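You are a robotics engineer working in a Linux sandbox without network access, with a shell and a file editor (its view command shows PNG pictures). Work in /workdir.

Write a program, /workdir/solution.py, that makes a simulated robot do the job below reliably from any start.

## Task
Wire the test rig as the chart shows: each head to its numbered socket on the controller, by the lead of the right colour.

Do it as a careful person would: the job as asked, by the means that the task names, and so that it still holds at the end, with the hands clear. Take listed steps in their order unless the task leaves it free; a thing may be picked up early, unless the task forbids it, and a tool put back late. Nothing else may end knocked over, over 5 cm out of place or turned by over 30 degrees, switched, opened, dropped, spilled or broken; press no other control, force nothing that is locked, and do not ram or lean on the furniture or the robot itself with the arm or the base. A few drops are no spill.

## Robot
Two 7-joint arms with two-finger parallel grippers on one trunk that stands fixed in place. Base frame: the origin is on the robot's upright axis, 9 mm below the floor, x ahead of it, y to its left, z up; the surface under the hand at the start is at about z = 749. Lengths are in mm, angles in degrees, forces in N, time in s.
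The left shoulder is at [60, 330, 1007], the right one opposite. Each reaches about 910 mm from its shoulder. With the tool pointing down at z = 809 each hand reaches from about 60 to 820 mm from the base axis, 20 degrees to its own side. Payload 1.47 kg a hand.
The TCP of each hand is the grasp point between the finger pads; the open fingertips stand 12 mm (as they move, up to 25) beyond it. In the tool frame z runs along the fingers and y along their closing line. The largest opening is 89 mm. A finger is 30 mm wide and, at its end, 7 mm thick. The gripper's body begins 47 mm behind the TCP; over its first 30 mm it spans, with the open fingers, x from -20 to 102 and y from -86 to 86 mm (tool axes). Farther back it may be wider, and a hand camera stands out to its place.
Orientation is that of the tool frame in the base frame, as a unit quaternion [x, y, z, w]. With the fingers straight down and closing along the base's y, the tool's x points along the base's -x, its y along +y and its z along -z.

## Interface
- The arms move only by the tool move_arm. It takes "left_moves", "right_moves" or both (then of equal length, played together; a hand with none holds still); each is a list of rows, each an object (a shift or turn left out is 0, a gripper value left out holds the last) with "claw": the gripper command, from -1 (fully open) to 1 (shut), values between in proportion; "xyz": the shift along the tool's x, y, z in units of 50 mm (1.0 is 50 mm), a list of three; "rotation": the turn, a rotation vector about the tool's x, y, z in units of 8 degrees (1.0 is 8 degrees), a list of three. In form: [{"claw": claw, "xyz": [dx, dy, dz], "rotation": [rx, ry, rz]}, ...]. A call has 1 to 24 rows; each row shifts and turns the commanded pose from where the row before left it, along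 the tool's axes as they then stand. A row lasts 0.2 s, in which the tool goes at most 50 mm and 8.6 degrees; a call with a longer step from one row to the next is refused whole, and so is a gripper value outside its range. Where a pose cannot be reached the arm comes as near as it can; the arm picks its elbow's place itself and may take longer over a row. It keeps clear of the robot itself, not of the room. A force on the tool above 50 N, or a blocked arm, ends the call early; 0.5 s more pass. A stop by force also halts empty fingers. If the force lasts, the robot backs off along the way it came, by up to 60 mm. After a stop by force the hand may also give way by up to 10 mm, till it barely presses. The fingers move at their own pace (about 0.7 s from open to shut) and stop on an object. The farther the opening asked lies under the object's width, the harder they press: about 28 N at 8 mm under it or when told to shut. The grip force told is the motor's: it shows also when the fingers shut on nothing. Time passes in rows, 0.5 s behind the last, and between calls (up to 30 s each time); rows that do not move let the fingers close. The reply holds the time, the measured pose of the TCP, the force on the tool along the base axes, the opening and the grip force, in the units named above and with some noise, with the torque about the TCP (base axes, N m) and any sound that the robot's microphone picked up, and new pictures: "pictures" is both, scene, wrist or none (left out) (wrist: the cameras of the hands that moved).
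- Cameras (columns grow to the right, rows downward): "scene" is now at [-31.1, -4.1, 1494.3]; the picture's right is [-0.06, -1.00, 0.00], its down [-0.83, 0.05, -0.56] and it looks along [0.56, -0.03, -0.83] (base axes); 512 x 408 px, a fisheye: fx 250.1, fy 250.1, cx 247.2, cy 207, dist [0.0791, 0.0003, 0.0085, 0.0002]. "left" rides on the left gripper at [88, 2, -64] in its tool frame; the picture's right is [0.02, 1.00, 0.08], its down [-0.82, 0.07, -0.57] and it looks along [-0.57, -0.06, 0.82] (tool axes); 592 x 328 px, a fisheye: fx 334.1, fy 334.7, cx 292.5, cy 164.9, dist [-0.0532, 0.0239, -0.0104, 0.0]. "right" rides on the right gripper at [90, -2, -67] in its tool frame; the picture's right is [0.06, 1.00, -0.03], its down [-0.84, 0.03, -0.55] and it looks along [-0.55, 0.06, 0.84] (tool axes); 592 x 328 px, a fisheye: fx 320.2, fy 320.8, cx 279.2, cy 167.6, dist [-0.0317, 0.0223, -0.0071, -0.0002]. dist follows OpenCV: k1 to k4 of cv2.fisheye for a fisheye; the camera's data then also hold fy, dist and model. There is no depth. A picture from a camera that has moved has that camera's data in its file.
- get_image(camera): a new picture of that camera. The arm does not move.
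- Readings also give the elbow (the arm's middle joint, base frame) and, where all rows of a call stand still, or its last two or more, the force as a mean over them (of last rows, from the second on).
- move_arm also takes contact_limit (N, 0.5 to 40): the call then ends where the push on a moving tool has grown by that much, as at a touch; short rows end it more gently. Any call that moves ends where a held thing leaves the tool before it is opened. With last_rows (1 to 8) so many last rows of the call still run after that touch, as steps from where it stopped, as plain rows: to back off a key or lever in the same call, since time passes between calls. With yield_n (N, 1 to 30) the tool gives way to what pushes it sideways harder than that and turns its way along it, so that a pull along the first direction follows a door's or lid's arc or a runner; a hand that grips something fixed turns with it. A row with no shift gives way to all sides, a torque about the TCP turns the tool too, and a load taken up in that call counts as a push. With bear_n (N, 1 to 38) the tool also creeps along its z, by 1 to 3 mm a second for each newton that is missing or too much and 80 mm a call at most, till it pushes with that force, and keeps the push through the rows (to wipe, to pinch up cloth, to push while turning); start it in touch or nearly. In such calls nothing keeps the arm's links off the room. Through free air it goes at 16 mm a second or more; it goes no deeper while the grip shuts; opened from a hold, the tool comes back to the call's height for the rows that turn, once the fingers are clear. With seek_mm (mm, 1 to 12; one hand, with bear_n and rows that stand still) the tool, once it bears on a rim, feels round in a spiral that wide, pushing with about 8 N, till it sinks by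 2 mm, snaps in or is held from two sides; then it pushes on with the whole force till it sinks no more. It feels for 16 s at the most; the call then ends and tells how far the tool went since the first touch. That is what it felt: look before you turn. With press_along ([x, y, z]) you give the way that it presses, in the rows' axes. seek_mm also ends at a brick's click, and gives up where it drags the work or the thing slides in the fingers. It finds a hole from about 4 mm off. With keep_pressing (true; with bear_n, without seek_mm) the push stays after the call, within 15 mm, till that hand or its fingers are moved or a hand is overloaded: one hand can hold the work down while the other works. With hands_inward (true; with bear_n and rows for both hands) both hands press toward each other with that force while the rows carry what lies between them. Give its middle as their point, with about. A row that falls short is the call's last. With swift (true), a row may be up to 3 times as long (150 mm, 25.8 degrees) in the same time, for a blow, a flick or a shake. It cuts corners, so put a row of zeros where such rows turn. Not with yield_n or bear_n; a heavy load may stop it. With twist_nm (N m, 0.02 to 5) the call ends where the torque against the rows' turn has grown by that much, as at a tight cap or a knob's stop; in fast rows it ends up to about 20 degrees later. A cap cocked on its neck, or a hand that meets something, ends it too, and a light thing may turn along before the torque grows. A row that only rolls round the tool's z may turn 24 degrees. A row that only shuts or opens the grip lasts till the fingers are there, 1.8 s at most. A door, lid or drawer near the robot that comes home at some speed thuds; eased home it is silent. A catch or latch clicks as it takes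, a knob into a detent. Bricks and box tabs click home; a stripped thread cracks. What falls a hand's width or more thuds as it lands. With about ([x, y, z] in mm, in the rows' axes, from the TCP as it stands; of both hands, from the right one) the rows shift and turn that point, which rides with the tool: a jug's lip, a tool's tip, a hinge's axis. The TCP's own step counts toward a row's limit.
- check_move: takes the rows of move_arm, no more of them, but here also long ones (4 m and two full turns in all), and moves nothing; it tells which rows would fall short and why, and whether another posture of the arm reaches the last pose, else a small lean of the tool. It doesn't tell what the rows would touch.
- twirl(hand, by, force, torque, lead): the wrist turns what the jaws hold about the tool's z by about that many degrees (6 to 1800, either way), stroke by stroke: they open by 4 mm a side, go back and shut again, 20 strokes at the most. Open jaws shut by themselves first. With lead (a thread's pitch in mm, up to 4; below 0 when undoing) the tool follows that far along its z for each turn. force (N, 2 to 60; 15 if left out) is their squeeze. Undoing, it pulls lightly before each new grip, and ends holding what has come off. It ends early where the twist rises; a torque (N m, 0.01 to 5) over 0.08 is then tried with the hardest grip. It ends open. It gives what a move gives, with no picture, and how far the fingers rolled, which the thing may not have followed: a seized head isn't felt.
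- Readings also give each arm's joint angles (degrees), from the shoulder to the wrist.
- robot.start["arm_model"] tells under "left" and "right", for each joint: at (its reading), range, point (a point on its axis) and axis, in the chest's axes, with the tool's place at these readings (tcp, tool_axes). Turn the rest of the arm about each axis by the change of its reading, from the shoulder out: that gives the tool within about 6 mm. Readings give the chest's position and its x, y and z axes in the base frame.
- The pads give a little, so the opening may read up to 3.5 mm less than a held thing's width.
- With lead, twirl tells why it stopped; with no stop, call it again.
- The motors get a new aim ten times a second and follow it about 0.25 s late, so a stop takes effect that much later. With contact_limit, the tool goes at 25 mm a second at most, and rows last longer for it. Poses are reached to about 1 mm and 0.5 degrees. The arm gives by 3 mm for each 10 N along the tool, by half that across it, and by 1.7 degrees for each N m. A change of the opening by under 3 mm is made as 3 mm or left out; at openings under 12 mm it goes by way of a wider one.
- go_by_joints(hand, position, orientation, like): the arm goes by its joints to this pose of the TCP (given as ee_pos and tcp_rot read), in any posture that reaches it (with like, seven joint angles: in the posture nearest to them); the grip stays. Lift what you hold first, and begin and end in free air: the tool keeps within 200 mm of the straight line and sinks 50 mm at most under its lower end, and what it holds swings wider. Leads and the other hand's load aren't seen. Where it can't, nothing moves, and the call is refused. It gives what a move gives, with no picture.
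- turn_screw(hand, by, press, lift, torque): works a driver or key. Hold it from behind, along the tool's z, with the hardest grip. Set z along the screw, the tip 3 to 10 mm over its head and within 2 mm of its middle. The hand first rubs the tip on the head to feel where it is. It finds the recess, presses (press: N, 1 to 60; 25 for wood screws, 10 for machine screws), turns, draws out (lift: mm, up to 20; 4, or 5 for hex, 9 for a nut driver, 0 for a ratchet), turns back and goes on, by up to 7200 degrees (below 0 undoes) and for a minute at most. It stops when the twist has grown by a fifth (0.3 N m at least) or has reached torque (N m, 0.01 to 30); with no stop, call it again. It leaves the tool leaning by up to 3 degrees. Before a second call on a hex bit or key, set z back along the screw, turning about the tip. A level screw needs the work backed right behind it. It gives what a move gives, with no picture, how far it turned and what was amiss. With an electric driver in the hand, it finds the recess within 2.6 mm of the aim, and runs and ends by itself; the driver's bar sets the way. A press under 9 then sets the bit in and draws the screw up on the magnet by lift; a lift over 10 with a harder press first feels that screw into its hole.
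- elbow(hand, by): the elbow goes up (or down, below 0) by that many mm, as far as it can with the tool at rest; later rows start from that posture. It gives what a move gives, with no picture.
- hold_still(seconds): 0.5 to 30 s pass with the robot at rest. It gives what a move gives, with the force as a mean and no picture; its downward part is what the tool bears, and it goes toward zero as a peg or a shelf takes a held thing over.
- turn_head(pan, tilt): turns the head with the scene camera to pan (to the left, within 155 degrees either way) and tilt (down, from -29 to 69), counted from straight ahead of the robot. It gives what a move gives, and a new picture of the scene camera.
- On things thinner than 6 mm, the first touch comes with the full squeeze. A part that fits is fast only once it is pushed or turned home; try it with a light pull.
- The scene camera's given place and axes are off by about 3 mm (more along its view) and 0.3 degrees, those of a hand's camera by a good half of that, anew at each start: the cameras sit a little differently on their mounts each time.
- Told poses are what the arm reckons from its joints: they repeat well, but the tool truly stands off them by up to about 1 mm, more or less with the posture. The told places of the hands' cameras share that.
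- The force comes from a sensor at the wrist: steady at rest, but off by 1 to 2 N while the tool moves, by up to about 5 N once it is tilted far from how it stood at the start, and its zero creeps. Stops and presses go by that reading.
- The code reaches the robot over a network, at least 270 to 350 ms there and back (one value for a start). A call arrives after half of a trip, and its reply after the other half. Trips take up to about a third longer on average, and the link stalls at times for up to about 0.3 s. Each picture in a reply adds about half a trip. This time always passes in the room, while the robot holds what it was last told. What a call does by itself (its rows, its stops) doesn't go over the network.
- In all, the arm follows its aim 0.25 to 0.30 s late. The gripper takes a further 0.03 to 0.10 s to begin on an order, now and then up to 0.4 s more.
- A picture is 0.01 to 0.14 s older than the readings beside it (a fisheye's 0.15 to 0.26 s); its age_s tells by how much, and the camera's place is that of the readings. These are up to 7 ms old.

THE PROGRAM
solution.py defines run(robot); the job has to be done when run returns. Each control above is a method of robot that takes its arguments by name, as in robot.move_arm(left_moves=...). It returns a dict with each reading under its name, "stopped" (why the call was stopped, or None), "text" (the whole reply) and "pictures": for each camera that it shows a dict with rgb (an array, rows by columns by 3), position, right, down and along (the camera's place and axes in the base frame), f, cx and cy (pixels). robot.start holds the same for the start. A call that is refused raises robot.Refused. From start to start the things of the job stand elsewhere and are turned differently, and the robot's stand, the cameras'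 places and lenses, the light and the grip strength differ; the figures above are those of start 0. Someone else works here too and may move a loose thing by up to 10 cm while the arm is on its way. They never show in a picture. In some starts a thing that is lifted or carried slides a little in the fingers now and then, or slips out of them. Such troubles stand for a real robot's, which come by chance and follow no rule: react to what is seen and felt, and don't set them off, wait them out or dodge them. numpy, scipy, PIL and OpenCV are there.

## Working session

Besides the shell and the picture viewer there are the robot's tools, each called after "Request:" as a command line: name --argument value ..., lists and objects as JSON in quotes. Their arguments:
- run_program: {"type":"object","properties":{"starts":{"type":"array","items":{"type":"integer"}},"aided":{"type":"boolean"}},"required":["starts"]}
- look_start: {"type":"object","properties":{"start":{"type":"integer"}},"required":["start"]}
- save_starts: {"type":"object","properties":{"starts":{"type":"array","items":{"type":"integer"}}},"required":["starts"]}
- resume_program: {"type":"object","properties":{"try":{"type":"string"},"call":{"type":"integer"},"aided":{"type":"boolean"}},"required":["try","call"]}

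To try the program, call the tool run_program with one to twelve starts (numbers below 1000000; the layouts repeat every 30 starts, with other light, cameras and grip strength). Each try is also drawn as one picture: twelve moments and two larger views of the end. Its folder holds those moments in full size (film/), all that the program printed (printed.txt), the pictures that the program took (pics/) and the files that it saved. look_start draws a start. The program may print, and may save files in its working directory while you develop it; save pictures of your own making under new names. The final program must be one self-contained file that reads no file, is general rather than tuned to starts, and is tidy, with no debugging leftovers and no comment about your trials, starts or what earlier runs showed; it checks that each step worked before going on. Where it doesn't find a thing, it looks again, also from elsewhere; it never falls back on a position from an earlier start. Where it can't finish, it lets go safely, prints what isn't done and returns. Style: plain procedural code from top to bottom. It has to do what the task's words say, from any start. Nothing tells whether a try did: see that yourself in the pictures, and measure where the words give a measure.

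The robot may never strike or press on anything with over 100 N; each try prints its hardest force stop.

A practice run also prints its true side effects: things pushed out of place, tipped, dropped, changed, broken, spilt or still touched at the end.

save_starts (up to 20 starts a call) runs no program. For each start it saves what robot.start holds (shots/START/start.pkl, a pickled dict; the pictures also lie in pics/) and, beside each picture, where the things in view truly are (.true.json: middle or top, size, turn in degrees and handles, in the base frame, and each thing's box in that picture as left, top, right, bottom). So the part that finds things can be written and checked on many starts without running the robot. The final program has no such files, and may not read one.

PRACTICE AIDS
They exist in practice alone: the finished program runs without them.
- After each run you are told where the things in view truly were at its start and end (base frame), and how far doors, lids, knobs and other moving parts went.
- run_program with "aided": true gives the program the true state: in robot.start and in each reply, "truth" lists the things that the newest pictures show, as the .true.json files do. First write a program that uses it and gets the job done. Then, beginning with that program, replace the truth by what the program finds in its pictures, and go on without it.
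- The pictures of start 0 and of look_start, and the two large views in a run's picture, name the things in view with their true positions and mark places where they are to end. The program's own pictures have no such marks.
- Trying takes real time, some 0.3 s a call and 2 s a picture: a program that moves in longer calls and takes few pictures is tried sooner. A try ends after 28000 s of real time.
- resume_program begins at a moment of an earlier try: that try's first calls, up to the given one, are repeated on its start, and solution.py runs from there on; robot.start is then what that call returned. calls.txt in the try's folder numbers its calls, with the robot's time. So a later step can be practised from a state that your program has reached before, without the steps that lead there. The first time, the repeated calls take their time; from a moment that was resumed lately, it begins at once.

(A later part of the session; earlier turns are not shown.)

View /workdir/tmp/b.png

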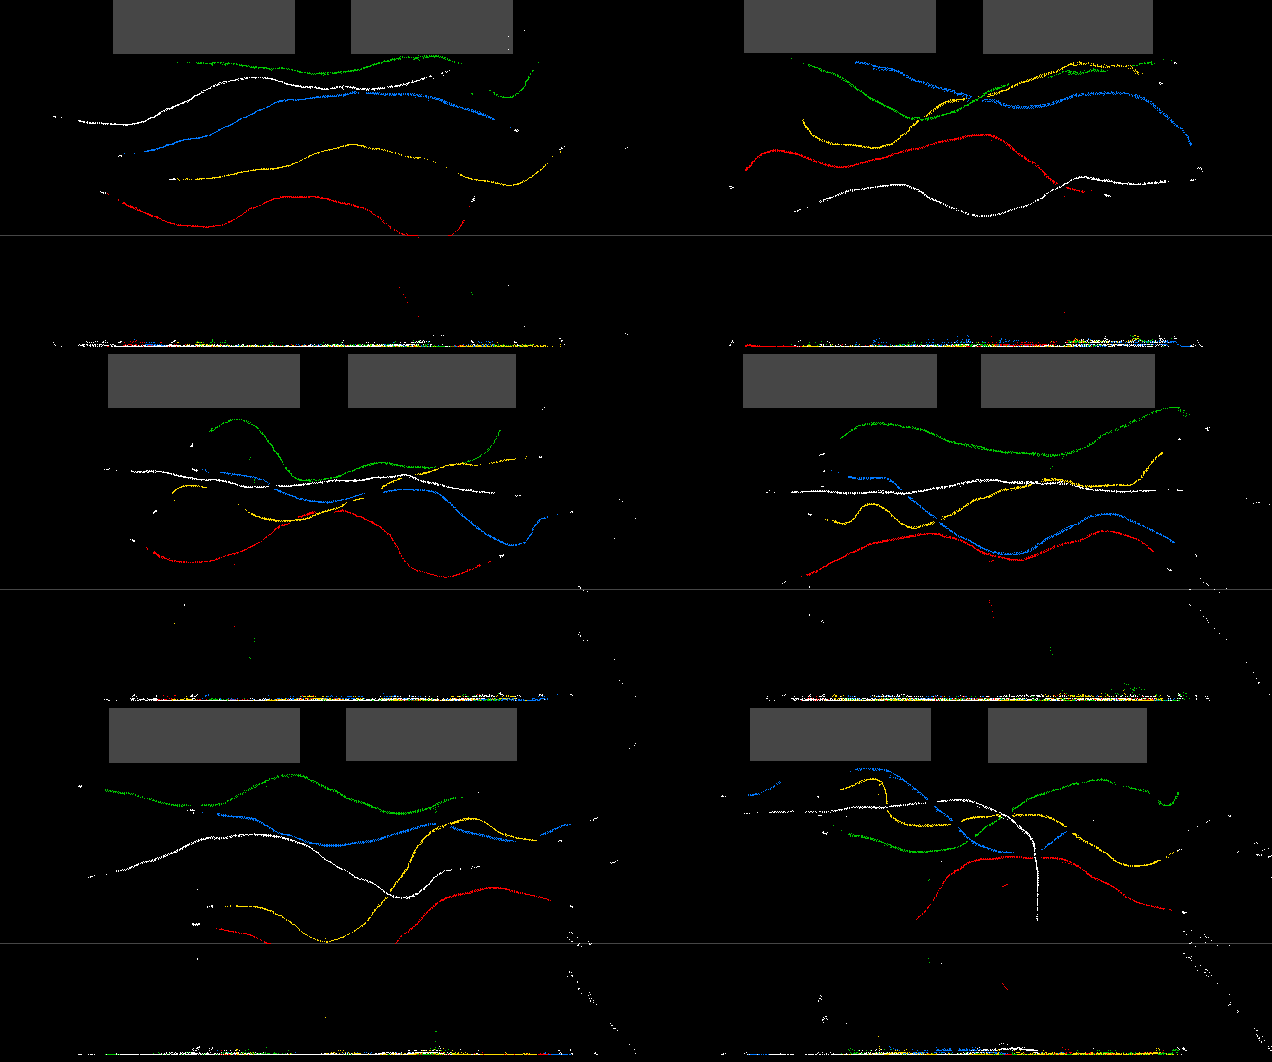

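```bash
cd /workdir && wc -l src/*.py dev/hooks.py && cat src/p1_geometry.py src/p2_motion.py
```

```text
  120 src/p1_geometry.py
   80 src/p2_motion.py
  206 src/p3_station.py
   49 src/p4_chart.py
   62 src/p5_room.py
  196 src/p6_leads.py
  310 src/p7_handling.py
  128 src/p8_main.py
   36 dev/hooks.py
 1187 total
"""Wire the test rig as its chart shows.

The program finds the controller and the heads, reads the chart, and then takes one plug after
the other from the bench and pushes it home: the left hand serves the heads, the right hand the
controller. Lengths are in mm, angles in degrees, forces in N.
"""
from collections import defaultdict

import cv2
import numpy as np
from scipy import ndimage
from scipy.optimize import least_squares, linear_sum_assignment, minimize
from scipy.spatial import KDTree
from scipy.spatial.transform import Rotation

HANDS = ("left", "right")
SIDE = {"left": 1.0, "right": -1.0}
COLOURS = ("blue", "red", "green", "yellow", "white")
UP = np.array([0.0, 0.0, 1.0])
USUAL_POSTURE = [20.0, -40.0, -30.0, 130.0, -20.0, 85.0, -160.0]

# Rough sizes of the unit that each hand serves: socket height over the bench, socket pitch, top
# over the sockets and half its width. "text" is the rise, width and height of what names a socket,
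# "column" is where that text stands on the chart and how much larger it is there.
NOMINAL_BENCH = 742.0
UNITS = {
    "left": {"height": 94.5, "pitch": 60.0, "top": 37.0, "half": 158.0, "text": (24.5, 42.0, 11.0),
             "column": (-146.0, 2.7)},
    "right": {"height": 61.5, "pitch": 53.5, "top": 47.0, "half": 141.0, "text": (28.5, 18.0, 24.0),
              "column": (171.0, 1.5)},
}

# The wall's and the bench's front edge's depth behind the units' faces, and the leads' room to each side.
WALL, FRONT, ROOM = 88.0, -305.0, 515.0

# A lead: its length, its radii, and the way from a plug's middle to its collar's face and its pin's tip.
LEAD_LENGTH, COLLAR, PIN = 660.0, 13.0, 22.0
RADIUS = {"plug": 6.8, "cable": 2.5}

# A hand: its fingertips beyond the TCP, the opening with which it comes down, how far behind a
# plug's middle it grips, and the height over the bench at which it clears the units.
FINGERTIP, GRIP_GAP, GRIP_BACK, CLEAR_HEIGHT = 26.0, 20.0, 6.0, 175.0

# The pull at which a carry is given up, and the most things that are taken in one job.
STRAIN, MOST_STEPS = 7.0, 45


# ---------------------------------------------------------------- geometry and cameras

def direction(heading):
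    return np.array([np.cos(np.radians(heading)), np.sin(np.radians(heading)), 0.0])


def wrap(angle):
    return (angle + 180.0) % 360.0 - 180.0


def tool_axes(heading, lean=0.0, roll=0.0):
    """Fingers down, camera behind. Lean tips the fingers ahead, roll tips them to the left."""
    return Rotation.from_euler("ZXY", [heading, roll, 180.0 - lean], degrees=True).as_matrix()


def camera_axes(pic):
    return np.array([pic["right"], pic["down"], pic["along"]], float)


def lens_stretch(pic, angle):
    k, s = pic["dist"], np.minimum(angle, 1.3) ** 2
    return 1 + s * (k[0] + s * (k[1] + s * (k[2] + s * k[3])))


def project(pic, points):
    q = (np.asarray(points, float) - pic["position"]) @ camera_axes(pic).T
    r = np.hypot(q[..., 0], q[..., 1]) + 1e-9
    angle = np.arctan2(r, q[..., 2])
    scale = angle * lens_stretch(pic, angle) / r
    return q[..., :2] * scale[..., None] * [pic["f"], pic["fy"]] + [pic["cx"], pic["cy"]]


def in_frame(pic, pixels, border=2):
    rows, columns = pic["rgb"].shape[:2]
    return np.all((pixels >= border) & (pixels <= [columns - 1 - border, rows - 1 - border]), axis=-1)


def resample(image, pixels):
    pixels = pixels.astype(np.float32)
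    return cv2.remap(image.astype(np.float32), pixels[..., 0], pixels[..., 1], cv2.INTER_LINEAR,
                     borderMode=cv2.BORDER_REPLICATE)


def colours_at(pic, points):
    return resample(pic["rgb"], project(pic, points))


def plane_grid(centre, right, down, width, height, step):
    """Points of a rectangle, as rows by columns by 3, with the centre on the middle point."""
    across = np.arange(-int(width / 2 / step), int(width / 2 / step) + 1) * step
    along = np.arange(-int(height / 2 / step), int(height / 2 / step) + 1) * step
    return centre + across[None, :, None] * right + along[:, None, None] * down


def face_grid(centre, heading, width, height, step):
    return plane_grid(centre, direction(heading - 90), -UP, width, height, step)


def top_grid(centre, heading, width, depth, step):
    return plane_grid(centre, direction(heading - 90), -direction(heading), width, depth, step)


def peak(image):
    return np.unravel_index(np.argmax(image), image.shape)


def correlate(image, template):
    """Normalised correlation of an odd-sized template, at the image's own size."""
    rows, columns = template.shape[0] // 2, template.shape[1] // 2
    padded = np.pad(image.astype(np.float32), ((rows, rows), (columns, columns)), mode="edge")
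    return cv2.matchTemplate(padded, template.astype(np.float32), cv2.TM_CCOEFF_NORMED)


# ---------------------------------------------------------------- moving the arms

def pose(job, hand):
    reading = job["now"]
    return np.array(reading[hand + "_ee_pos"], float), Rotation.from_quat(reading[hand + "_tcp_rot"]).as_matrix()


def claw(opening):
    return float(np.clip(1 - opening / 44.4, -1, 1))


def tool_angles(hand, axes):
    """Heading, lean and roll. The heading is counted the way round that this hand's wrist can turn."""
    heading, roll, tip = Rotation.from_matrix(axes).as_euler("ZXY", degrees=True)
    return np.array([wrap(heading - 125 * SIDE[hand]) + 125 * SIDE[hand], wrap(180 - tip), roll])


def path_rows(job, hand, path, stride, swing=7.5):
    rows = []
    place, axes = pose(job, hand)
    for goal, goal_axes in path:
        angles = tool_angles(hand, axes)
        turn = tool_angles(hand, goal_axes) - angles
        size = np.hypot(abs(turn[0]) + abs(turn[1]), turn[2])
        count = int(max(1, np.ceil(np.linalg.norm(goal - place) / stride), np.ceil(size / swing)))
        for i in range(count):
            following = tool_axes(*(angles + turn * (i + 1) / count))
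            rows.append({"xyz": (axes.T @ (goal - place) / count / 50).tolist(),
                         "rotation": (Rotation.from_matrix(axes.T @ following).as_rotvec(degrees=True) / 8).tolist()})
            axes = following
        place = goal
    return rows


def play(job, rows, **options):
    """Run the hands' rows, in as many calls as they take. False if something stopped them."""
    length = max(len(hand_rows) for hand_rows in rows.values())
    rows = {hand: hand_rows + [{}] * (length - len(hand_rows)) for hand, hand_rows in rows.items()}
    for first in range(0, length, 24):
        arguments = {hand + "_moves": hand_rows[first:first + 24] for hand, hand_rows in rows.items()}
        arguments.update(options)
        if first + 24 < length:
            arguments.pop("pictures", None)
        job["now"] = job["robot"].move_arm(**arguments)
        if job["now"]["stopped"]:
            return False
    return True


def move(job, paths, stride=45.0, opening=None, settle=False, **options):
    """Take each hand through its list of poses. False if something stopped the move."""
    rows = {hand: path_rows(job, hand, path, stride) for hand, path in paths.items()}
    for hand_rows in rows.values():
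        if settle or "pictures" in options:
            hand_rows += [{}, {}]
        if opening is not None:
            hand_rows[0]["claw"] = claw(opening)
    return play(job, rows, **options)


def set_fingers(job, hand, opening):
    play(job, {hand: [{"claw": claw(opening)}, {}]})
    return job["now"][hand + "_opening"]


def in_reach(job, hand, path):
    rows = path_rows(job, hand, path, 120.0, 40.0)
    return "every row is in reach" in job["robot"].check_move(**{hand + "_moves": rows})["text"]


def wrist_picture(job, hand):
    """The hand's newest picture, with the camera's place corrected and the tool's state added."""
    pictures = job["now"].get("pictures") or {}
    if hand not in pictures:
        pictures = job["robot"].get_image(camera=hand)["pictures"]
    pic = dict(pictures[hand], tool=pose(job, hand), opening=job["now"][hand + "_opening"])
    pic["position"] = pic["position"] + pic["tool"][1] @ job["camera shift"][hand]
    return pic
```

```bash
cd /workdir && cat src/p7_handling.py
```

```text
# ---------------------------------------------------------------- taking and laying down
# A step names an end, the kind of piece that the hand goes for, that piece, its way to the plug,
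# whether the hand stands reversed over it, and the aim: to "seat", to "shift" or to "sweep" it.

def other_hand(hand):
    return HANDS[1 - HANDS.index(hand)]


def parked(job, hand):
    return station_point(job, -190, 400 * SIDE[hand], 340), turned_out(job, hand, 60)


def lifted(job, place, axes, height=CLEAR_HEIGHT):
    return np.array([*place[:2], max(place[2], job["origin"][2] + height)]), axes


def work_poses(job, step, piece, margin):
    """The poses with this much room for the hand in which the fingers straddle a piece, or stand behind it."""
    hand, poses = step["end"][0], []
    if step["aim"] == "sweep":
        axes = turned_out(job, hand, 90, 0, -36)
        gap = 8 + 18 * abs(axis_of(piece) @ direction(job["heading"]))
        edge = np.append(piece[:2], job["origin"][2]) + gap * direction(job["heading"])
        poses.append((edge - axes @ [0, 7 * SIDE[hand], FINGERTIP], axes))
    else:
        _, _, _, heading, rise = piece_at(piece[:3], -axis_of(piece)) if step["reversed"] else piece
        for roll in (0, 6, -6, 12, -12) if step["kind"] == "plug" else (0,):
            axes = tool_axes(heading, np.clip(rise, -30, 30), roll)
            poses.append((piece[:3] - GRIP_BACK * axis_of(piece) - (FINGERTIP - RADIUS[step["kind"]]) * axes[:, 2], axes))
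    return [(place, axes) for place, axes in poses if hand_room(job, place, axes, finger_gap(step)) > margin]


def finger_gap(step):
    return 0.0 if step["aim"] == "sweep" else GRIP_GAP


def work_pose(job, step, piece):
    """The first of the poses for a step that the arm can reach, or None."""
    for place, axes in work_poses(job, step, piece, 2):
        if in_reach(job, step["end"][0], [lifted(job, place, axes), (place - 5 * UP, axes)]):
            return place, axes
    return None


def spot_again(job, step, piece):
    """The hand's newest picture and the piece as it shows there at the height assumed for it, or None."""
    hand, colour = step["end"]
    pic = lead_picture(job, hand)
    if step["kind"] == "plug":
        found = [item for item in find_plugs(job, pic, colour) if np.linalg.norm((item[1] - piece)[:2]) < 130
                 and abs(wrap(item[1][3] - piece[3])) < 60]
    else:
        found = [fit_piece([pic], "cable", colour, piece, [0, 20, 0, 25, 0])]
    match, piece = max(found, key=lambda item: item[0], default=(0, None))
    note("spot", round(float(match), 2), piece)
    return (pic, piece) if match > 0.25 else None


def cross_sightings(job, step, sightings):
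    """The piece that two sightings agree on; None if there is none."""
    (side_pic, _), (top_pic, piece) = sightings
    normals = [np.cross(axis_of(seen), seen[:3] - pic["position"]) for pic, seen in sightings]
    camera = top_pic["position"]
    ray = piece[:3] - camera
    axis = np.cross(*normals)
    crossed = piece_at(camera + ray * ((side_pic["position"] - camera) @ normals[0]) / (ray @ normals[0]),
                       axis * np.sign(axis @ axis_of(piece)))
    if step["kind"] == "plug":
        crossed = (crossed + fit_piece([side_pic, top_pic], "plug", step["end"][1], crossed, [3, 2, 3, 6, 10])[1]) / 2
    lying = job["origin"][2] + RADIUS[step["kind"]]
    note("crossed", crossed, "over lying", round(crossed[2] - lying, 1))
    if abs(crossed[2] - lying) < 6 and (step["kind"] == "cable" or crossed[4] > -8):
        return piece_at(camera + ray * (lying - camera[2]) / ray[2], direction(piece[3]))
    return crossed if -6 < crossed[2] - lying < 170 and abs(crossed[4]) < 50 else None


def look_closely(job, step):
    """Look at a step's piece from aside and from just above. Gives it as it then shows, or None."""
    hand, piece, sightings = step["end"][0], step["piece"], []
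    for height, shifts in ((CLEAR_HEIGHT - 20, (95, -95)), (70, (0,))):
        grasp = work_pose(job, step, piece)
        if grasp is None:
            note("no grasp")
            return None
        views = [(grasp[0] + height * UP + shift * direction(piece[3] + 90), grasp[1]) for shift in shifts]
        views.sort(key=lambda view: abs(on_station(job, view[0])[0] + 170))
        view = next((view for view in views if hand_room(job, *view, GRIP_GAP) > 2 and in_reach(job, hand, [view])), None)
        if view is None:
            continue
        if not move(job, {hand: [lifted(job, *view), view]}, opening=GRIP_GAP, settle=True):
            return None
        sighting = spot_again(job, step, piece)
        if sighting is not None:
            sightings.append(sighting)
            piece = sighting[1]
    if len(sightings) == 2:
        return cross_sightings(job, step, sightings)
    return piece if sightings else None


def touch_down(job, hand, place, axes, way):
    """Come down along a way to a pose, and on to the bench if it is just below. Gives how far short it stopped."""
    touched = not move(job, {hand: [(place - back * way, axes) for back in (40, 10)]}, stride=15, contact_limit=STRAIN)
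    touched = touched or not move(job, {hand: [(place + 7 * way, axes)]}, stride=3, contact_limit=4)
    short = (place - pose(job, hand)[0]) @ way
    if touched:
        play(job, {hand: [{"xyz": (-0.6 * way @ axes / 50).tolist()}]})
    note("down", round(short, 1))
    return short


def take(job, step):
    """Shut the fingers on a step's piece. Gives where its middle then is in the tool's frame, or None."""
    hand = step["end"][0]
    piece = look_closely(job, step)
    grasp = None if piece is None else work_pose(job, step, piece)
    if grasp is None: note("no grasp" if piece is not None else "no piece")
    if grasp is None or touch_down(job, hand, *grasp, grasp[1][:, 2]) > 2 * RADIUS[step["kind"]] + 2:
        return None
    set_fingers(job, hand, 0)
    place, axes = pose(job, hand)
    play(job, {hand: [{"xyz": [0, 0, -0.1]}, {}]})
    note("grip", job["now"][hand + "_opening"], "held", (piece[:3] - place) @ axes, "angles", tool_angles(hand, axes))
    return (piece[:3] - place) @ axes * [1, 0, 1] if holds_something(job, hand) else None


def holds_something(job, hand):
    return job["now"][hand + "_opening"] > 1


def holds_plug(job, hand):
    return 11.8 < job["now"][hand + "_opening"] < 14.8


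def let_go(job, hand):
    """Open the fingers a little, and rise till the hand is clear of the units."""
    set_fingers(job, hand, GRIP_GAP + 6)
    place, axes = pose(job, hand)
    clear = place - 25 * axes[:, 2]
    move(job, {hand: [(place - 4 * axes[:, 2], axes)]})
    move(job, {hand: [(clear, axes), lifted(job, clear, axes)]}, settle=True, contact_limit=STRAIN)


def withdraw(job, hand):
    """Take the wide open hand aside without pulling on a lead that is caught on it. True once it is there.

    Where something holds the hand back, it goes low over the bench, tips and turns, and tries again.
    """
    for turn, lean, roll in ((30, -25, 0), (90, 0, -35), (90, 0, 30), (150, 20, 0), (-15, 20, 0)):
        if hand_room(job, *pose(job, hand), 89) > 20:
            set_fingers(job, hand, 89)
        if move(job, {hand: [lifted(job, *pose(job, hand)), parked(job, hand)]}, contact_limit=STRAIN):
            return True
        low = station_point(job, -150, 160 * SIDE[hand], 90), turned_out(job, hand, turn, lean, roll)
        move(job, {hand: [(np.append(low[0][:2], pose(job, hand)[0][2]), pose(job, hand)[1]), low]}, contact_limit=2 * STRAIN)
    return False


def sweep(job, step):
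    """Reach behind a cable that hugs a unit, and brush it out to where the hand can take it."""
    hand = step["end"][0]
    behind = work_pose(job, step, step["piece"])
    if behind is None:
        return
    place, axes = behind
    if not move(job, {hand: [lifted(job, place, axes, CLEAR_HEIGHT + 20), (place + 100 * UP, axes)]}, opening=0, settle=True):
        return
    if touch_down(job, hand, place, axes, -UP) < 10:
        out = pose(job, hand)[0] - (115 + on_station(job, step["piece"][:3])[0]) * direction(job["heading"])
        move(job, {hand: [(out, axes)]}, contact_limit=STRAIN)
    move(job, {hand: [(pose(job, hand)[0] + 10 * UP, axes)]})


def overhung(job, end, places):
    """Whether these places lie where an end's cable will hang once it is seated."""
    local = on_station(job, places)
    depth, across, socket = local[..., 0], local[..., 1] * SIDE[end[0]], abs(on_station(job, socket_of(job, end))[1])
    return (depth > -175) & (across > socket - 200) & (across < min(socket + 160, 360))


def free_spot(job, end):
    """A place on the bench for a plug to lie, clear of the other leads and within its lead's length."""
    hand, colour = end
    grid = top_grid(station_point(job, -185, 280 * SIDE[hand], RADIUS["plug"]), job["heading"], 320, 140, 5.0)
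    gaps = KDTree(other_leads(job, colour)[:, :2]).query(grid[..., :2])[0]
    score = np.minimum(ndimage.minimum_filter(gaps, (1, 11)), 40)
    score -= 0.08 * np.linalg.norm(grid - station_point(job, -225, 300 * SIDE[hand], 0), axis=2)
    covered = [overhung(job, (hand, other), grid) for other in COLOURS if other != colour]
    score -= 30 * ndimage.uniform_filter(ndimage.maximum_filter(np.any(covered, axis=0), 9).astype(float), 9)
    far_end = (other_hand(hand), colour)
    if far_end in job["seated"]:
        score -= np.maximum(np.linalg.norm(grid - socket_of(job, far_end), axis=2) - 550, 0)
    elif far_end in job["plugs"]:
        score -= 0.1 * np.maximum(np.linalg.norm(grid - job["plugs"][far_end][:3], axis=2) - 600, 0)
    return grid[peak(score)]


def lay_down(job, hand):
    """Set what the hand holds on the bench below it, or as near to there as the units allow."""
    place, axes = pose(job, hand)
    low = np.append(place[:2], job["origin"][2] + FINGERTIP + 5)
    shifts = -np.outer(np.arange(0, 200, 10), direction(job["heading"]))
    shift = next((shift for shift in shifts if hand_room(job, low + shift, axes, GRIP_GAP) > 15), shifts[-1])
    if holds_something(job, hand):
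        move(job, {hand: [(place + shift, axes), (low + shift + 15 * UP, axes)]}, contact_limit=STRAIN)
    if holds_something(job, hand):
        move(job, {hand: [(np.append(pose(job, hand)[0][:2], low[2]), axes)]}, contact_limit=4)


def shift_lead(job, step):
    """Lay the held lead's plug at a free spot or, where it is far along the cable, draw it off the units."""
    end, length = step["end"], step["length"]
    hand = end[0]
    place, axes = pose(job, hand)
    _, across, height = on_station(job, place)
    turn, reverse = turn_of(job, hand, tool_angles(hand, axes)[0]), 180 * step["reversed"]
    swing = np.clip(turn + wrap(90 + reverse - turn), -10, 190) - turn if length < 150 else 0
    for share in (1, 0.6, 0.3, 0):
        turned = turned_out(job, hand, turn + share * swing)
        if length < 150:
            trail = length * turned[:, 0] * (-1 if step["reversed"] else 1)
            depth, across, _ = on_station(job, free_spot(job, end) + 0.9 * trail)
            down = station_point(job, np.clip(depth, -260, -120), across, 0)
            over = lifted(job, down - 0.4 * trail, turned, max(height, CLEAR_HEIGHT))
        else:
            out, down = (station_point(job, depth, across + 30 * SIDE[hand], 0) for depth in (-215 - 60 * share, -215))
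            way = np.linalg.norm(out - job["plugs"][end][:3]) if end in job["plugs"] else 0
            over = lifted(job, out, turned, height + np.sqrt(np.clip((1.1 * length + 90) ** 2 - way ** 2, 60 ** 2, 240 ** 2)))
        up = np.append(place[:2], min(over[0][2], place[2] + CLEAR_HEIGHT))
        path = [(up, axes), ((up + over[0]) / 2, axes), over, lifted(job, down, turned, FINGERTIP + 25)]
        if in_reach(job, hand, path):
            move(job, {hand: path}, contact_limit=STRAIN)
            break
    lay_down(job, hand)


# ---------------------------------------------------------------- plugging in

def looks_seated(job, pic, end):
    home = seated_plug(job, end)
    match, plug = fit_piece([pic], "plug", end[1], home, [8, 3, 0, 12, 0])
    miss = (plug - home)[:3] @ station_axes(job).T
    if match > 0.1: note("seated?", end, round(float(match), 2), miss[:2], round(plug[3] - home[3]))
    return (match > 0.2 and -3.2 < miss[0] < 5 and abs(miss[1]) < 4 and abs(plug[3] - home[3]) < 15
            and in_sight(job, pic, boot_and_middle(home)).all())


def press(job, hand, tip, force, lean=0.0):
    """Push a pin at its unit, giving way to the sides and leaning about its tip. Gives how far the hand went."""
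    place, axes = pose(job, hand)
    ahead = direction(job["rows"][hand]["heading"])
    play(job, {hand: [{"xyz": (ahead @ axes / 1000).tolist(), "rotation": [0, -lean / 80, 0]}] * 10},
         bear_n=force, yield_n=1.5, press_along=(ahead @ axes).tolist(), about=tip.tolist())
    return (pose(job, hand)[0] - place) @ ahead


def snapped(job):
    return "snap" in job["now"]["text"]


def push_home(job, hand, tip):
    """Push the held plug harder and rock it, as long as its pin is in the hole. True once it snaps in."""
    log = []
    for force, lean in ((6, 0), (14, 0), (20, 0), (26, 0), (29, 0), (29, 5), (29, 5), (29, 5),
                        (32, -6), (32, -6), (32, -6), (35, 4), (38, 4)):
        travel = press(job, hand, tip, force, lean)
        log.append(round(float(travel), 1))
        if snapped(job) or not holds_plug(job, hand) or (force == 14 and travel < 1.0):
            break
    note("pushed", force, "snap", snapped(job), log, "lean", round(tool_angles(hand, pose(job, hand)[1])[1], 1))
    return snapped(job)


def plug_in(job, end, held):
    """Carry a held plug to its socket and push it home. If that fails, the hand backs off with it."""
    hand = end[0]
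    heading = job["rows"][hand]["heading"]
    socket, ahead, tip = socket_of(job, end), direction(heading), held - [PIN, 0, 0]

    def before(gap):
        return socket - gap * ahead - axes @ tip, axes

    for roll in (0, 10, -10, 20, -20, 30, -30):
        axes = tool_axes(heading, 1.5, roll)
        path = [lifted(job, *pose(job, hand)), lifted(job, *before(25)), (before(14)[0] + 25 * UP, axes), before(14)]
        if in_reach(job, hand, path + [before(-30)]):
            break
    else:
        return False
    if not (move(job, {hand: path}, contact_limit=STRAIN) and move(job, {hand: [before(14)]}, pictures="wrist")):
        return False
    hole = find_hole(wrist_picture(job, hand), socket, heading, 4, surround=5)
    note("front", "roll", roll, "err", pose(job, hand)[0] - before(14)[0], "hole", None if hole is None else hole - socket, job["now"][hand + "_joint angles"])
    socket = socket if hole is None else hole
    for feel_round in (False, True):
        if not holds_plug(job, hand):
            break
        move(job, {hand: [before(3)]}, stride=6, settle=True)
        if feel_round:
            play(job, {hand: [{}] * 4}, bear_n=9, seek_mm=7, press_along=(ahead @ axes).tolist(), about=tip.tolist())
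        if snapped(job) or push_home(job, hand, tip):
            note("home", (pose(job, hand)[0] - before(COLLAR - PIN)[0]) @ station_axes(job).T)
            return True
        note("stuck", (pose(job, hand)[0] - before(COLLAR - PIN)[0]) @ station_axes(job).T)
        press(job, hand, tip, 1)
        move(job, {hand: [(pose(job, hand)[0] - 12 * ahead, pose(job, hand)[1]), before(12)]}, stride=6, settle=True)
    move(job, {hand: [before(25), lifted(job, *before(25))]}, contact_limit=STRAIN)
    return False
```

```bash
cd /workdir && cat src/p8_main.py dev/hooks.py dev/lg.sh dev/ed.py
```

```text
# ---------------------------------------------------------------- the job

def open_ends(job):
    return sorted(set(job["sockets"]) - job["seated"])


def possible_steps(job, end):
    """The ways to get hold of an end for which the hand has room, each with its trouble."""
    hand, colour = end
    far_end, plugs = (other_hand(hand), colour), job["plugs"]
    far = plugs[far_end][:3] if far_end in plugs else socket_of(job, far_end)
    pieces = [("plug", plugs[end], 0.0)] if end in plugs else []
    for piece in cable_pieces(job["cables"][colour]):
        onward = plugs[end][:3] - piece[:3] if end in plugs else piece[:3] - far
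        length = np.linalg.norm(onward) if end in plugs else LEAD_LENGTH - np.linalg.norm(onward)
        if length > 45 and not (far_end in job["seated"] and np.linalg.norm(piece[:3] - far) < 150):
            pieces.append(("cable", piece_at(piece[:3], axis_of(piece) * np.sign(axis_of(piece) @ onward)), length))
    steps, others = [], other_leads(job, colour)
    for kind, piece, length in pieces:
        trouble = length / 350 + 1.5 * crowding(others, piece) + abs(piece[4]) / 100
        turn, (depth, _, height) = turn_of(job, hand, piece[3]), on_station(job, piece[:3])
        ways = [("seat", False, 0.0, kind == "plug" and -25 < turn < 190),
                ("shift", False, 0.0, -25 < turn < 190),
                ("shift", True, 0.3, not 10 < turn < 160),
                ("sweep", False, 0.7, kind == "cable" and depth > -80 and height < 12 and abs(turn % 180 - 90) < 40)]
        for aim, reverse, extra, fits in ways:
            step = {"end": end, "kind": kind, "piece": piece, "length": length, "reversed": reverse, "aim": aim}
            if fits and work_poses(job, step, piece, 6):
                steps.append((trouble + extra, step))
    return steps


def next_step(job):
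    """The most pressing step that is within reach, or None.

    The heads are wired before the controller. A plug is seated only once its cable won't hang over
    work still to be done, so plugs that are awkward or in the way are shifted first.
    """
    ends, plugs, ranked = open_ends(job), job["plugs"], []
    due = [end for end in ends if end[0] == ends[0][0]]
    steps = {end: possible_steps(job, end) for end in ends}
    awkward = {end for end in ends if end not in plugs
               or end in due and not any(step["aim"] == "seat" for _, step in steps[end])}
    for end in ends:
        pressing = end in awkward or any(overhung(job, other, plugs[end][:3]) for other in due if other != end)
        ready = not awkward and not any(overhung(job, end, plug[:3]) for other, plug in plugs.items() if other != end)
        for trouble, step in steps[end]:
            if step["aim"] == "seat":
                wait = 4.0 if end not in due else 3.0 if not ready else 0.2 if pressing else 1.8
            else:
                wait = 0.4 if pressing else 2.2 if end in due and ready and step["kind"] == "cable" else 5.0
            tries = [np.linalg.norm(step["piece"][:3] - place) < 30 for place in job["tried"][end, step["kind"]]]
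            ranked.append((trouble + wait + 0.3 * len(tries) + sum(tries), step))
    ranked.sort(key=lambda item: item[0])
    note("plugs", {e[0][0] + e[1][0]: np.r_[on_station(job, p[:3])[:2], wrap(p[3])].astype(int).tolist() for e, p in job["plugs"].items()}, {s["end"][0][0] + s["end"][1][0] + s["kind"][0] + s["aim"][1]: round(float(c), 1) for c, s in ranked[::-1] if c < 3})
    for _, step in ranked[:60]:
        if work_pose(job, step, step["piece"]) is not None:
            job["tried"][step["end"], step["kind"]].append(step["piece"][:3])
            return step
    return None


def do_step(job, step):
    """Carry a step out. A plug that doesn't go home is laid down to be taken anew. False if in doubt."""
    end = step["end"]
    hand, sure = end[0], True
    note("STEP", end, step["kind"], step["aim"] + "R" * step["reversed"], on_station(job, step["piece"][:3]).round(), step["piece"][3:].round(), round(step["length"]), "crowd", round(crowding(other_leads(job, end[1]), step["piece"]), 2))
    if not move(job, {other_hand(hand): [parked(job, other_hand(hand))]}):
        return False
    held = sweep(job, step) if step["aim"] == "sweep" else take(job, step)
    if held is None:
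        let_go(job, hand)
    elif step["aim"] == "seat" and holds_plug(job, hand) and held[2] < FINGERTIP - 2 and plug_in(job, end, held):
        let_go(job, hand)
        job["seated"].add(end)
        sure = looks_seated(job, lead_picture(job, hand), end)
    else:
        if holds_something(job, hand):
            shift_lead(job, step)
        let_go(job, hand)
    return sure


def check_sockets(job):
    """Look over both rows, and count as seated just what shows so."""
    job["seated"] = set()
    for index in (1, 3, 0, 4, 2):
        move(job, {hand: [(socket_place(row, index) - 30 * direction(row["heading"]) + 140 * UP,
                           turned_out(job, hand, 10, 10))] for hand, row in job["rows"].items()},
             opening=0, pictures="wrist")
        pics = {hand: lead_picture(job, hand) for hand in HANDS}
        job["seated"] |= {end for end in open_ends(job) if looks_seated(job, pics[end[0]], end)}
        if not open_ends(job):
            break


def wire(job):
    """Seat one end after the other, with a new look at the bench each time."""
    idle = 0
    while open_ends(job) and job["surveys"] < MOST_STEPS and idle < 4:
        if not survey_leads(job):
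            step, hands = None, HANDS
        elif 1 in job["unseen"].values():
            continue
        else:
            step = next_step(job)
            hands = step["end"][:1] if step else ()
        idle = 0 if step else idle + 1
        sure = step is not None and do_step(job, step)
        if not all([withdraw(job, hand) for hand in hands]):
            print("A hand is caught and can't be drawn away.")
            return
        if not sure or not open_ends(job):
            check_sockets(job)
    move(job, {hand: [parked(job, hand)] for hand in HANDS})


def run(robot):
    job = {"robot": robot, "now": robot.start, "camera shift": {hand: np.zeros(3) for hand in HANDS},
           "bench colour": {}, "seated": set(), "surveys": 0, "tried": defaultdict(list), "unseen": defaultdict(int)}
    prepare(job)
    unit_pics = survey_units(job)
    job["sockets"] = read_chart(job, unit_pics)
    note(job["rows"], job["origin"], job["sockets"])
    wire(job)
    note("END", open_ends(job), "steps", job["surveys"])




# ---- development hooks
import pickle, sys
np.set_printoptions(precision=1, suppress=True, linewidth=250, legacy="1.25")
_n = [0]; _J = [None]; _LOG = open("log.txt", "w")
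def note(*a):
    print("%6.1f" % (_J[0]["now"]["time"] if _J[0] else 0), *a, file=_LOG, flush=True)
_wp = wrist_picture
def wrist_picture(job, hand):
    _J[0] = job
    truth = job["now"].get("truth")
    if hand not in (job["now"].get("pictures") or {}):
        r = job["robot"].get_image(camera=hand); truth = r.get("truth")
        job["now"] = dict(job["now"], pictures=r["pictures"])
    pic = _wp(job, hand)
    _n[0] += 1
    k = 1
    while sys._getframe(k).f_code.co_name.startswith(("<", "lead_picture")): k += 1
    who = sys._getframe(k).f_code.co_name
    pic["id"] = _n[0]; pic["truth"] = truth
    pickle.dump({"pic": pic, "hand": hand, "job": {k: v for k, v in job.items() if k not in ("robot", "now", "scene", "cables")}, "time": job["now"]["time"]}, open("w%03d_%s_%s.pkl" % (_n[0], hand, who), "wb"))
    if not who.startswith(("survey", "prepare")):
        p, R = pic["tool"]; c = [t for t in truth or [] if "plug" in t["name"]]
        t = min(c, key=lambda t: np.linalg.norm(t["centre"] - p)) if c else None
        note("  pic", _n[0], who, *([t["name"], t["centre"], "tilt", t.get("tilt"), "in tool", (t["centre"] - p) @ R] if t else []))
    elif who == "survey_leads" and _n[0] and hand == "right": note("  pic", _n[0], who)
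    return pic
_play = play
def play(job, rows, **options):
    ok = _play(job, rows, **options)
    r = job["now"]
    out = [l for l in r["text"].split("\n") if not l.startswith(("left", "right", "chest", "head pan", "time", "picture", "truth", "stops so far")) and l.strip()]
    out = [l.split(";")[0][:150] for l in out]
    if out and not (options.get("contact_limit") == 4 and len(out) == 1 and "as much as was asked" in out[0]): note("    !", sys._getframe(2).f_code.co_name, out)
    return ok
#!/bin/bash
# short log: lg.sh dir [all]  (plain successful steps are left out unless "all")
grep -E "STEP|grip|pushed|!|no grasp|no piece|stuck" $1/log.txt | sed -E "s/stopped in row ([0-9]+) \([a-z]* hand\): /r\1 /; s/it sank and bears again, or is held from two sides/sank/; s/the [a-z]* tool went since the first touch: //; s/the force on the tool changed by as much as was asked/F/; s/[()',]//g; s/ +/ /g; s/touched True //; s/ held \[.*//; s/ do_step//; s/move_into_the_open/open/; s/grip [a-z]+ [a-z]+ /grip /; s/ lean .*//; s/\. / /g; s/\.\]/]/g; s/\[ /[/g; s/STEP //" | grep -v "heard: snap" | cut -c1-150 | awk '/crowd/{printf "\n%s",$0;next}{$1="";printf " |%s",$0}END{print ""}' | if [ -z "$2" ]; then grep -vE "crowd [0-9.]+ \| grip short [-0-9.]+ opening [0-9.]+ \| pushed [0-9]+ snap True"; else cat; fi
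import re
def sub(f,a,b):
    s=open(f).read(); assert s.count(a)==1,(f,a,s.count(a)); open(f,'w').write(s.replace(a,b))
def fn(f,name,new):
    s=open(f).read()
    m=re.search(r'^def %s\(.*?(?=^def |^# ---|\Z)'%name,s,re.S|re.M); assert m,name
    open(f,'w').write(s[:m.start()]+(new.strip('\n')+'\n\n\n' if new.strip() else '')+s[m.end():])
import glob
P1,P2,P3,P4,P5,P6,P7,P8=sorted(glob.glob('/workdir/src/p*.py'))
```

```bash
cd /workdir && cat src/p3_station.py src/p4_chart.py
```

```text
# ---------------------------------------------------------------- the units and their sockets

def spot_units(pic):
    """Rough socket rows from the scene picture, or None.

    The controller shows as a pale top over a dark front, the heads as a motley strip to its left.
    """
    step, level = 4.0, NOMINAL_BENCH + UNITS["right"]["height"] + UNITS["right"]["top"]
    template = np.zeros((37, 83), np.float32)
    template[:18, 7:-7], template[19:, 7:-7] = 1.0, -1.0
    template[:18, :7] = template[:18, -7:] = -1.0
    template[19:, :7] = template[19:, -7:] = 2.5
    template = (template - template.mean()) / np.abs(template).sum()
    best = None
    for heading in np.arange(-14.0, 14.1, 1.0):
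        grid = top_grid(np.array([630.0, 50.0, level]), heading, 1300, 560, step)
        light = np.log(colours_at(pic, grid).mean(axis=2) + 6)
        block = cv2.filter2D(light, -1, template)
        edge = np.zeros_like(light)
        edge[2:-2] = light[:-4] - light[4:]
        score = block * np.maximum(ndimage.percentile_filter(edge, 15, size=(1, 63)), 0)
        score[:20], score[-20:], score[:, :110], score[:, -42:] = 0, 0, 0, 0
        if best is None or score.max() > best[0]:
            best = (score.max(), heading, grid, peak(score))
    score, heading, grid, (row, column) = best
    if score < 0.25:
        return None
    tops = np.log(colours_at(pic, grid[row - 20:row - 6, :column - 52]).mean(axis=0) + 6)
    changes = np.minimum(np.linalg.norm(np.gradient(tops, axis=0), axis=1), 0.12)
    changes[tops.mean(axis=1) < np.median(tops) - 0.9] = -0.12
    columns = {"right": column, "left": int(np.argmax(ndimage.uniform_filter1d(changes, 77, mode="constant")))}
    return {hand: {"centre": np.append(grid[row, columns[hand], :2], NOMINAL_BENCH + UNITS[hand]["height"]),
                   "heading": heading, "pitch": UNITS[hand]["pitch"]} for hand in HANDS}


def socket_place(row, index):
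    return row["centre"] + np.multiply.outer((np.asarray(index) - 2) * row["pitch"], direction(row["heading"] - 90))


def hole_match(pic, grid, step, surround=7):
    """How well each point of a grid on a unit's face looks like a dark hole in a plain surround."""
    offsets = np.arange(-int(surround / step), int(surround / step) + 1) * step
    template = np.clip((np.hypot(*np.meshgrid(offsets, offsets)) - 2.6) / 2.0, -0.5, 0.5)
    light = colours_at(pic, grid).mean(axis=2)
    around = ndimage.uniform_filter(light, len(offsets))
    deep = ndimage.gaussian_filter(light, 1 / step) < 0.72 * around - 2
    return correlate(light, template) * (deep & in_frame(pic, project(pic, grid), 8))


def find_hole(pic, place, heading, reach, surround=7):
    """The middle of the hole that shows within reach of a place on a face, or None."""
    step = 0.25
    grid = face_grid(place, heading, 2 * reach + 14, 2 * reach + 14, step)
    match = hole_match(pic, grid, step, surround) * (np.linalg.norm(grid - place, axis=2) <= reach)
    return grid[peak(match)] if match.max() > 0.8 else None


def find_holes(pic, row):
    """The pixels of the sockets of a roughly known row, by index; empty unless all five show."""
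    grid = face_grid(row["centre"], row["heading"], 480, 100, 0.5)
    match = ndimage.maximum_filter(np.maximum(hole_match(pic, grid, 0.5) - 0.6, 0), 9)[::2, ::2]
    grid = grid[::2, ::2]
    best = (0.0, None)
    for pitch in row["pitch"] * np.arange(0.86, 1.14, 0.015):
        for slope in np.arange(-0.06, 0.061, 0.02):
            shifts = np.rint(np.outer(np.arange(-2, 3) * pitch, [slope, 1.0])).astype(int)
            total = sum(np.roll(match, -shift, axis=(0, 1)) for shift in shifts)
            if total.max() > best[0]:
                best = (total.max(), shifts + peak(ndimage.uniform_filter(total, 3)))
    if best[1] is None:
        return []
    cells = np.clip(best[1], 0, np.array(match.shape) - 1)
    holes = [find_hole(pic, grid[tuple(cell)], row["heading"], 5) for cell in cells]
    if any(hole is None for hole in holes):
        return []
    return [(pic, index, project(pic, hole)) for index, hole in enumerate(holes)]


def fit_row(sightings, row):
    """The level, evenly spaced row that explains the sightings, and its error in pixels."""
    def unpack(x):
        return {"centre": x[:3], "heading": x[3], "pitch": x[4]}

    def misses(x):
        return np.concatenate([project(pic, socket_place(unpack(x), index)) - pixel
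                               for pic, index, pixel in sightings])

    fit = least_squares(misses, [*row["centre"], row["heading"], row["pitch"]], loss="soft_l1")
    return unpack(fit.x), float(np.sqrt(np.mean(fit.fun ** 2)))


def camera_shift(pics):
    """How far a hand's camera sits from its told place, from the outline of the open fingers."""
    edges = []
    for pic in pics:
        inner = pic["opening"] / 2 + 0.8
        outline = np.array([[-15.8, inner, -18.0], [-15.8, inner, 11.4], [14.0, inner, 11.4],
                            [14.0, inner + 7.2, 11.4], [14.0, inner + 7.2, -5.0]])
        spots = np.concatenate([np.linspace(a, b, 14)[2:-2] for a, b in zip(outline, outline[1:])])
        ahead = spots + 0.01 * np.repeat(np.diff(outline, axis=0), 10, axis=0)
        light = ndimage.gaussian_filter(pic["rgb"].mean(axis=2), 0.8)
        place, axes = pic["tool"]
        for side in (1, -1):
            points = place + spots * [1, side, 1] @ axes.T
            tangent = project(pic, place + ahead * [1, side, 1] @ axes.T) - project(pic, points)
            outward = tangent[:, ::-1] * [side, -side] / np.linalg.norm(tangent, axis=1, keepdims=True)
            edges.append((pic, light, points, outward))

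    def contrast(shifts, gap):
        total = 0.0
        for pic, light, points, outward in edges:
            pixels = project(pic, points - (shifts @ pic["tool"][1].T)[:, None])
            a, b, c, d = (resample(light, pixels + k * outward) for k in (gap, -gap, 4, -4))
            total = total + ((a - b) / (c + d + 20)).mean(axis=1)
        return total

    shift = np.zeros(3)
    for reach, count, gap in ((7.0, 15, 2.0), (1.5, 11, 1.2), (0.4, 9, 1.2)):
        trials = shift + np.stack(np.meshgrid(*[np.linspace(-reach, reach, count)] * 3), axis=-1).reshape(-1, 3)
        shift = trials[np.argmax(contrast(trials, gap))]
    return shift


def unwind(job, hand, place, axes):
    """Go by the joints into the posture in which the wrist has most of its turn to the outside."""
    try:
        job["now"] = job["robot"].go_by_joints(hand=hand, position=place.tolist(), like=USUAL_POSTURE,
                                               orientation=Rotation.from_matrix(axes).as_quat().tolist())
    except job["robot"].Refused:
        return False
    return not job["now"]["stopped"]


def prepare(job):
    """Open both hands, take them out of the scene camera's way and set their cameras right."""
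    pics = {hand: [wrist_picture(job, hand)] for hand in HANDS}
    aside = {"left": [(np.array([300.0, 520.0, 1050.0]), tool_axes(25, -10))],
             "right": [(np.array([310.0, -370.0, 1050.0]), tool_axes(-5, -10))]}
    for hand in HANDS:
        if job["now"][hand + "_joint angles"][6] > 0:
            unwind(job, hand, *aside[hand][0])
    move(job, aside, opening=89, pictures="wrist")
    for hand in HANDS:
        pics[hand].append(wrist_picture(job, hand))
        job["camera shift"][hand] = camera_shift([pic for pic in pics[hand] if pic["opening"] > 85])


def unit_view(row, hand, back, across):
    """A pose from which the hand's camera sees the sockets below its shut fingers."""
    place = row["centre"] - back * direction(row["heading"]) + across * direction(row["heading"] + 90)
    return place + (70 + 0.85 * back) * UP, tool_axes(row["heading"] + 5 * SIDE[hand], 25)


def unit_size(rows, hand, name):
    return UNITS[hand][name] * rows[hand]["pitch"] / UNITS[hand]["pitch"]


def survey_units(job):
    """Measure both socket rows. Gives each hand's pictures of its unit, or None."""
    for pan, tilt in ((3, 45), (-10, 38), (15, 52)):
        job["now"] = job["robot"].turn_head(pan=pan, tilt=tilt)
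        job["scene"] = job["now"]["pictures"]["scene"]
        rows = spot_units(job["scene"])
        if rows is None:
            continue
        sightings = {hand: [] for hand in HANDS}
        errors = dict.fromkeys(HANDS, np.inf)
        for back, across in ((85, 0), (55, 75), (55, -75), (65, 20), (110, 90), (110, -90)):
            move(job, {hand: [unit_view(rows[hand], hand, back, across)] for hand in HANDS},
                 opening=0, pictures="wrist")
            for hand in HANDS:
                sightings[hand] += find_holes(wrist_picture(job, hand), rows[hand])
                if len(sightings[hand]) >= 10:
                    row, errors[hand] = fit_row(sightings[hand], rows[hand])
                    rows[hand] = row if errors[hand] < 1.2 else rows[hand]
            if all(len(sightings[hand]) >= 15 and errors[hand] < 1.2 for hand in HANDS):
                job["rows"], job["heading"] = rows, (rows["left"]["heading"] + rows["right"]["heading"]) / 2
                job["origin"] = np.mean([rows[hand]["centre"] - unit_size(rows, hand, "height") * UP for hand in HANDS], axis=0)
                return {hand: [pic for pic, index, _ in sightings[hand] if index == 0] for hand in HANDS}
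        move(job, {hand: [(np.array([300.0, 450 * SIDE[hand], 1050.0]), tool_axes(15 * SIDE[hand]))] for hand in HANDS})
    return None


def station_axes(job):
    return np.array([direction(job["heading"]), direction(job["heading"] + 90), UP])


def station_point(job, depth, across, height):
    """A place by its depth behind the units' faces, its way left of their middle and its height."""
    return job["origin"] + np.array([depth, across, height]) @ station_axes(job)


def on_station(job, points):
    return (points - job["origin"]) @ station_axes(job).T


def turned_out(job, hand, turn, lean=0.0, roll=0.0):
    """Tool axes that face the units, and are then turned and rolled to the hand's own side."""
    return tool_axes(job["heading"] + turn * SIDE[hand], lean, roll * SIDE[hand])


def turn_of(job, hand, heading):
    """How far a heading is turned from facing the units to the hand's own side, from -90 to 270."""
    return wrap((heading - job["heading"]) * SIDE[hand] - 90) + 90


# ---------------------------------------------------------------- the chart

def colour_of(rgb, paper):
    """The lead colour whose hue is nearest to that of a printed band."""
    samples = {"blue": (45, 85, 190), "red": (200, 45, 45), "green": (45, 145, 70),
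               "yellow": (240, 195, 40), "white": (240, 240, 240)}
    return min(COLOURS, key=lambda colour: np.std(np.log((240 * rgb / paper + 25) / np.add(samples[colour], 25))))


def text_match(job, hand, pics, index, line):
    """How much the text over a socket looks like the text in a line of the chart."""
    row, unit = job["rows"][hand], UNITS[hand]
    rise, width, height = np.multiply(unit["text"], row["pitch"] / unit["pitch"])
    offset, zoom = unit["column"]
    step = 1.0 / zoom
    grid = face_grid(socket_place(row, index) + rise * UP, row["heading"], width, height, step)
    labels = [ndimage.gaussian_filter(colours_at(pic, grid).mean(axis=2), 1.2) * SIDE[hand] for pic in pics]
    entry = line + offset * direction(job["heading"] - 90)
    matches = []
    for scale in np.arange(0.88, 1.13, 0.02):
        grid = face_grid(entry, job["heading"], (width * zoom + 24) * scale, (height * zoom + 20) * scale, scale)
        printed = colours_at(job["scene"], grid).mean(axis=2)
        matches.append([cv2.matchTemplate(printed, label, cv2.TM_CCOEFF_NORMED).max() for label in labels])
    return np.median(np.max(matches, axis=0))


def read_chart(job, unit_pics):
    """The socket index for each hand and colour, from the scene picture; None if it isn't clear."""
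    grid = face_grid(station_point(job, WALL, 0, 420), job["heading"], 640, 200, 2.0)
    rgb = colours_at(job["scene"], grid)
    title = correlate(np.log((rgb[..., 2] + 8) / (rgb[..., 0] + 8)), np.pad(np.ones((17, 209)), ((8, 8), (10, 10))))
    if title.max() < 0.4:
        return None
    lines = [grid[peak(title)] - 44.4 * (i + 1) * UP for i in range(5)]
    colours = []
    for line in lines:
        strip = colours_at(job["scene"], face_grid(line + 25 * direction(job["heading"] - 90), job["heading"], 380, 24, 2.0))
        band, paper = np.concatenate([strip[:, 44:52], strip[:, 139:147]]), strip[:, -12:]
        colours.append(colour_of(np.median(band, axis=(0, 1)), np.median(paper, axis=(0, 1))))
    sockets = {}
    for hand in HANDS:
        matches = np.array([[text_match(job, hand, unit_pics[hand], index, line) for index in range(5)] for line in lines])
        pairs = linear_sum_assignment(-matches)
        if matches[pairs].min() < 0.5:
            return None
        sockets.update({(hand, colours[line]): int(index) for line, index in zip(*pairs)})
    return sockets if len(sockets) == 10 else None
```

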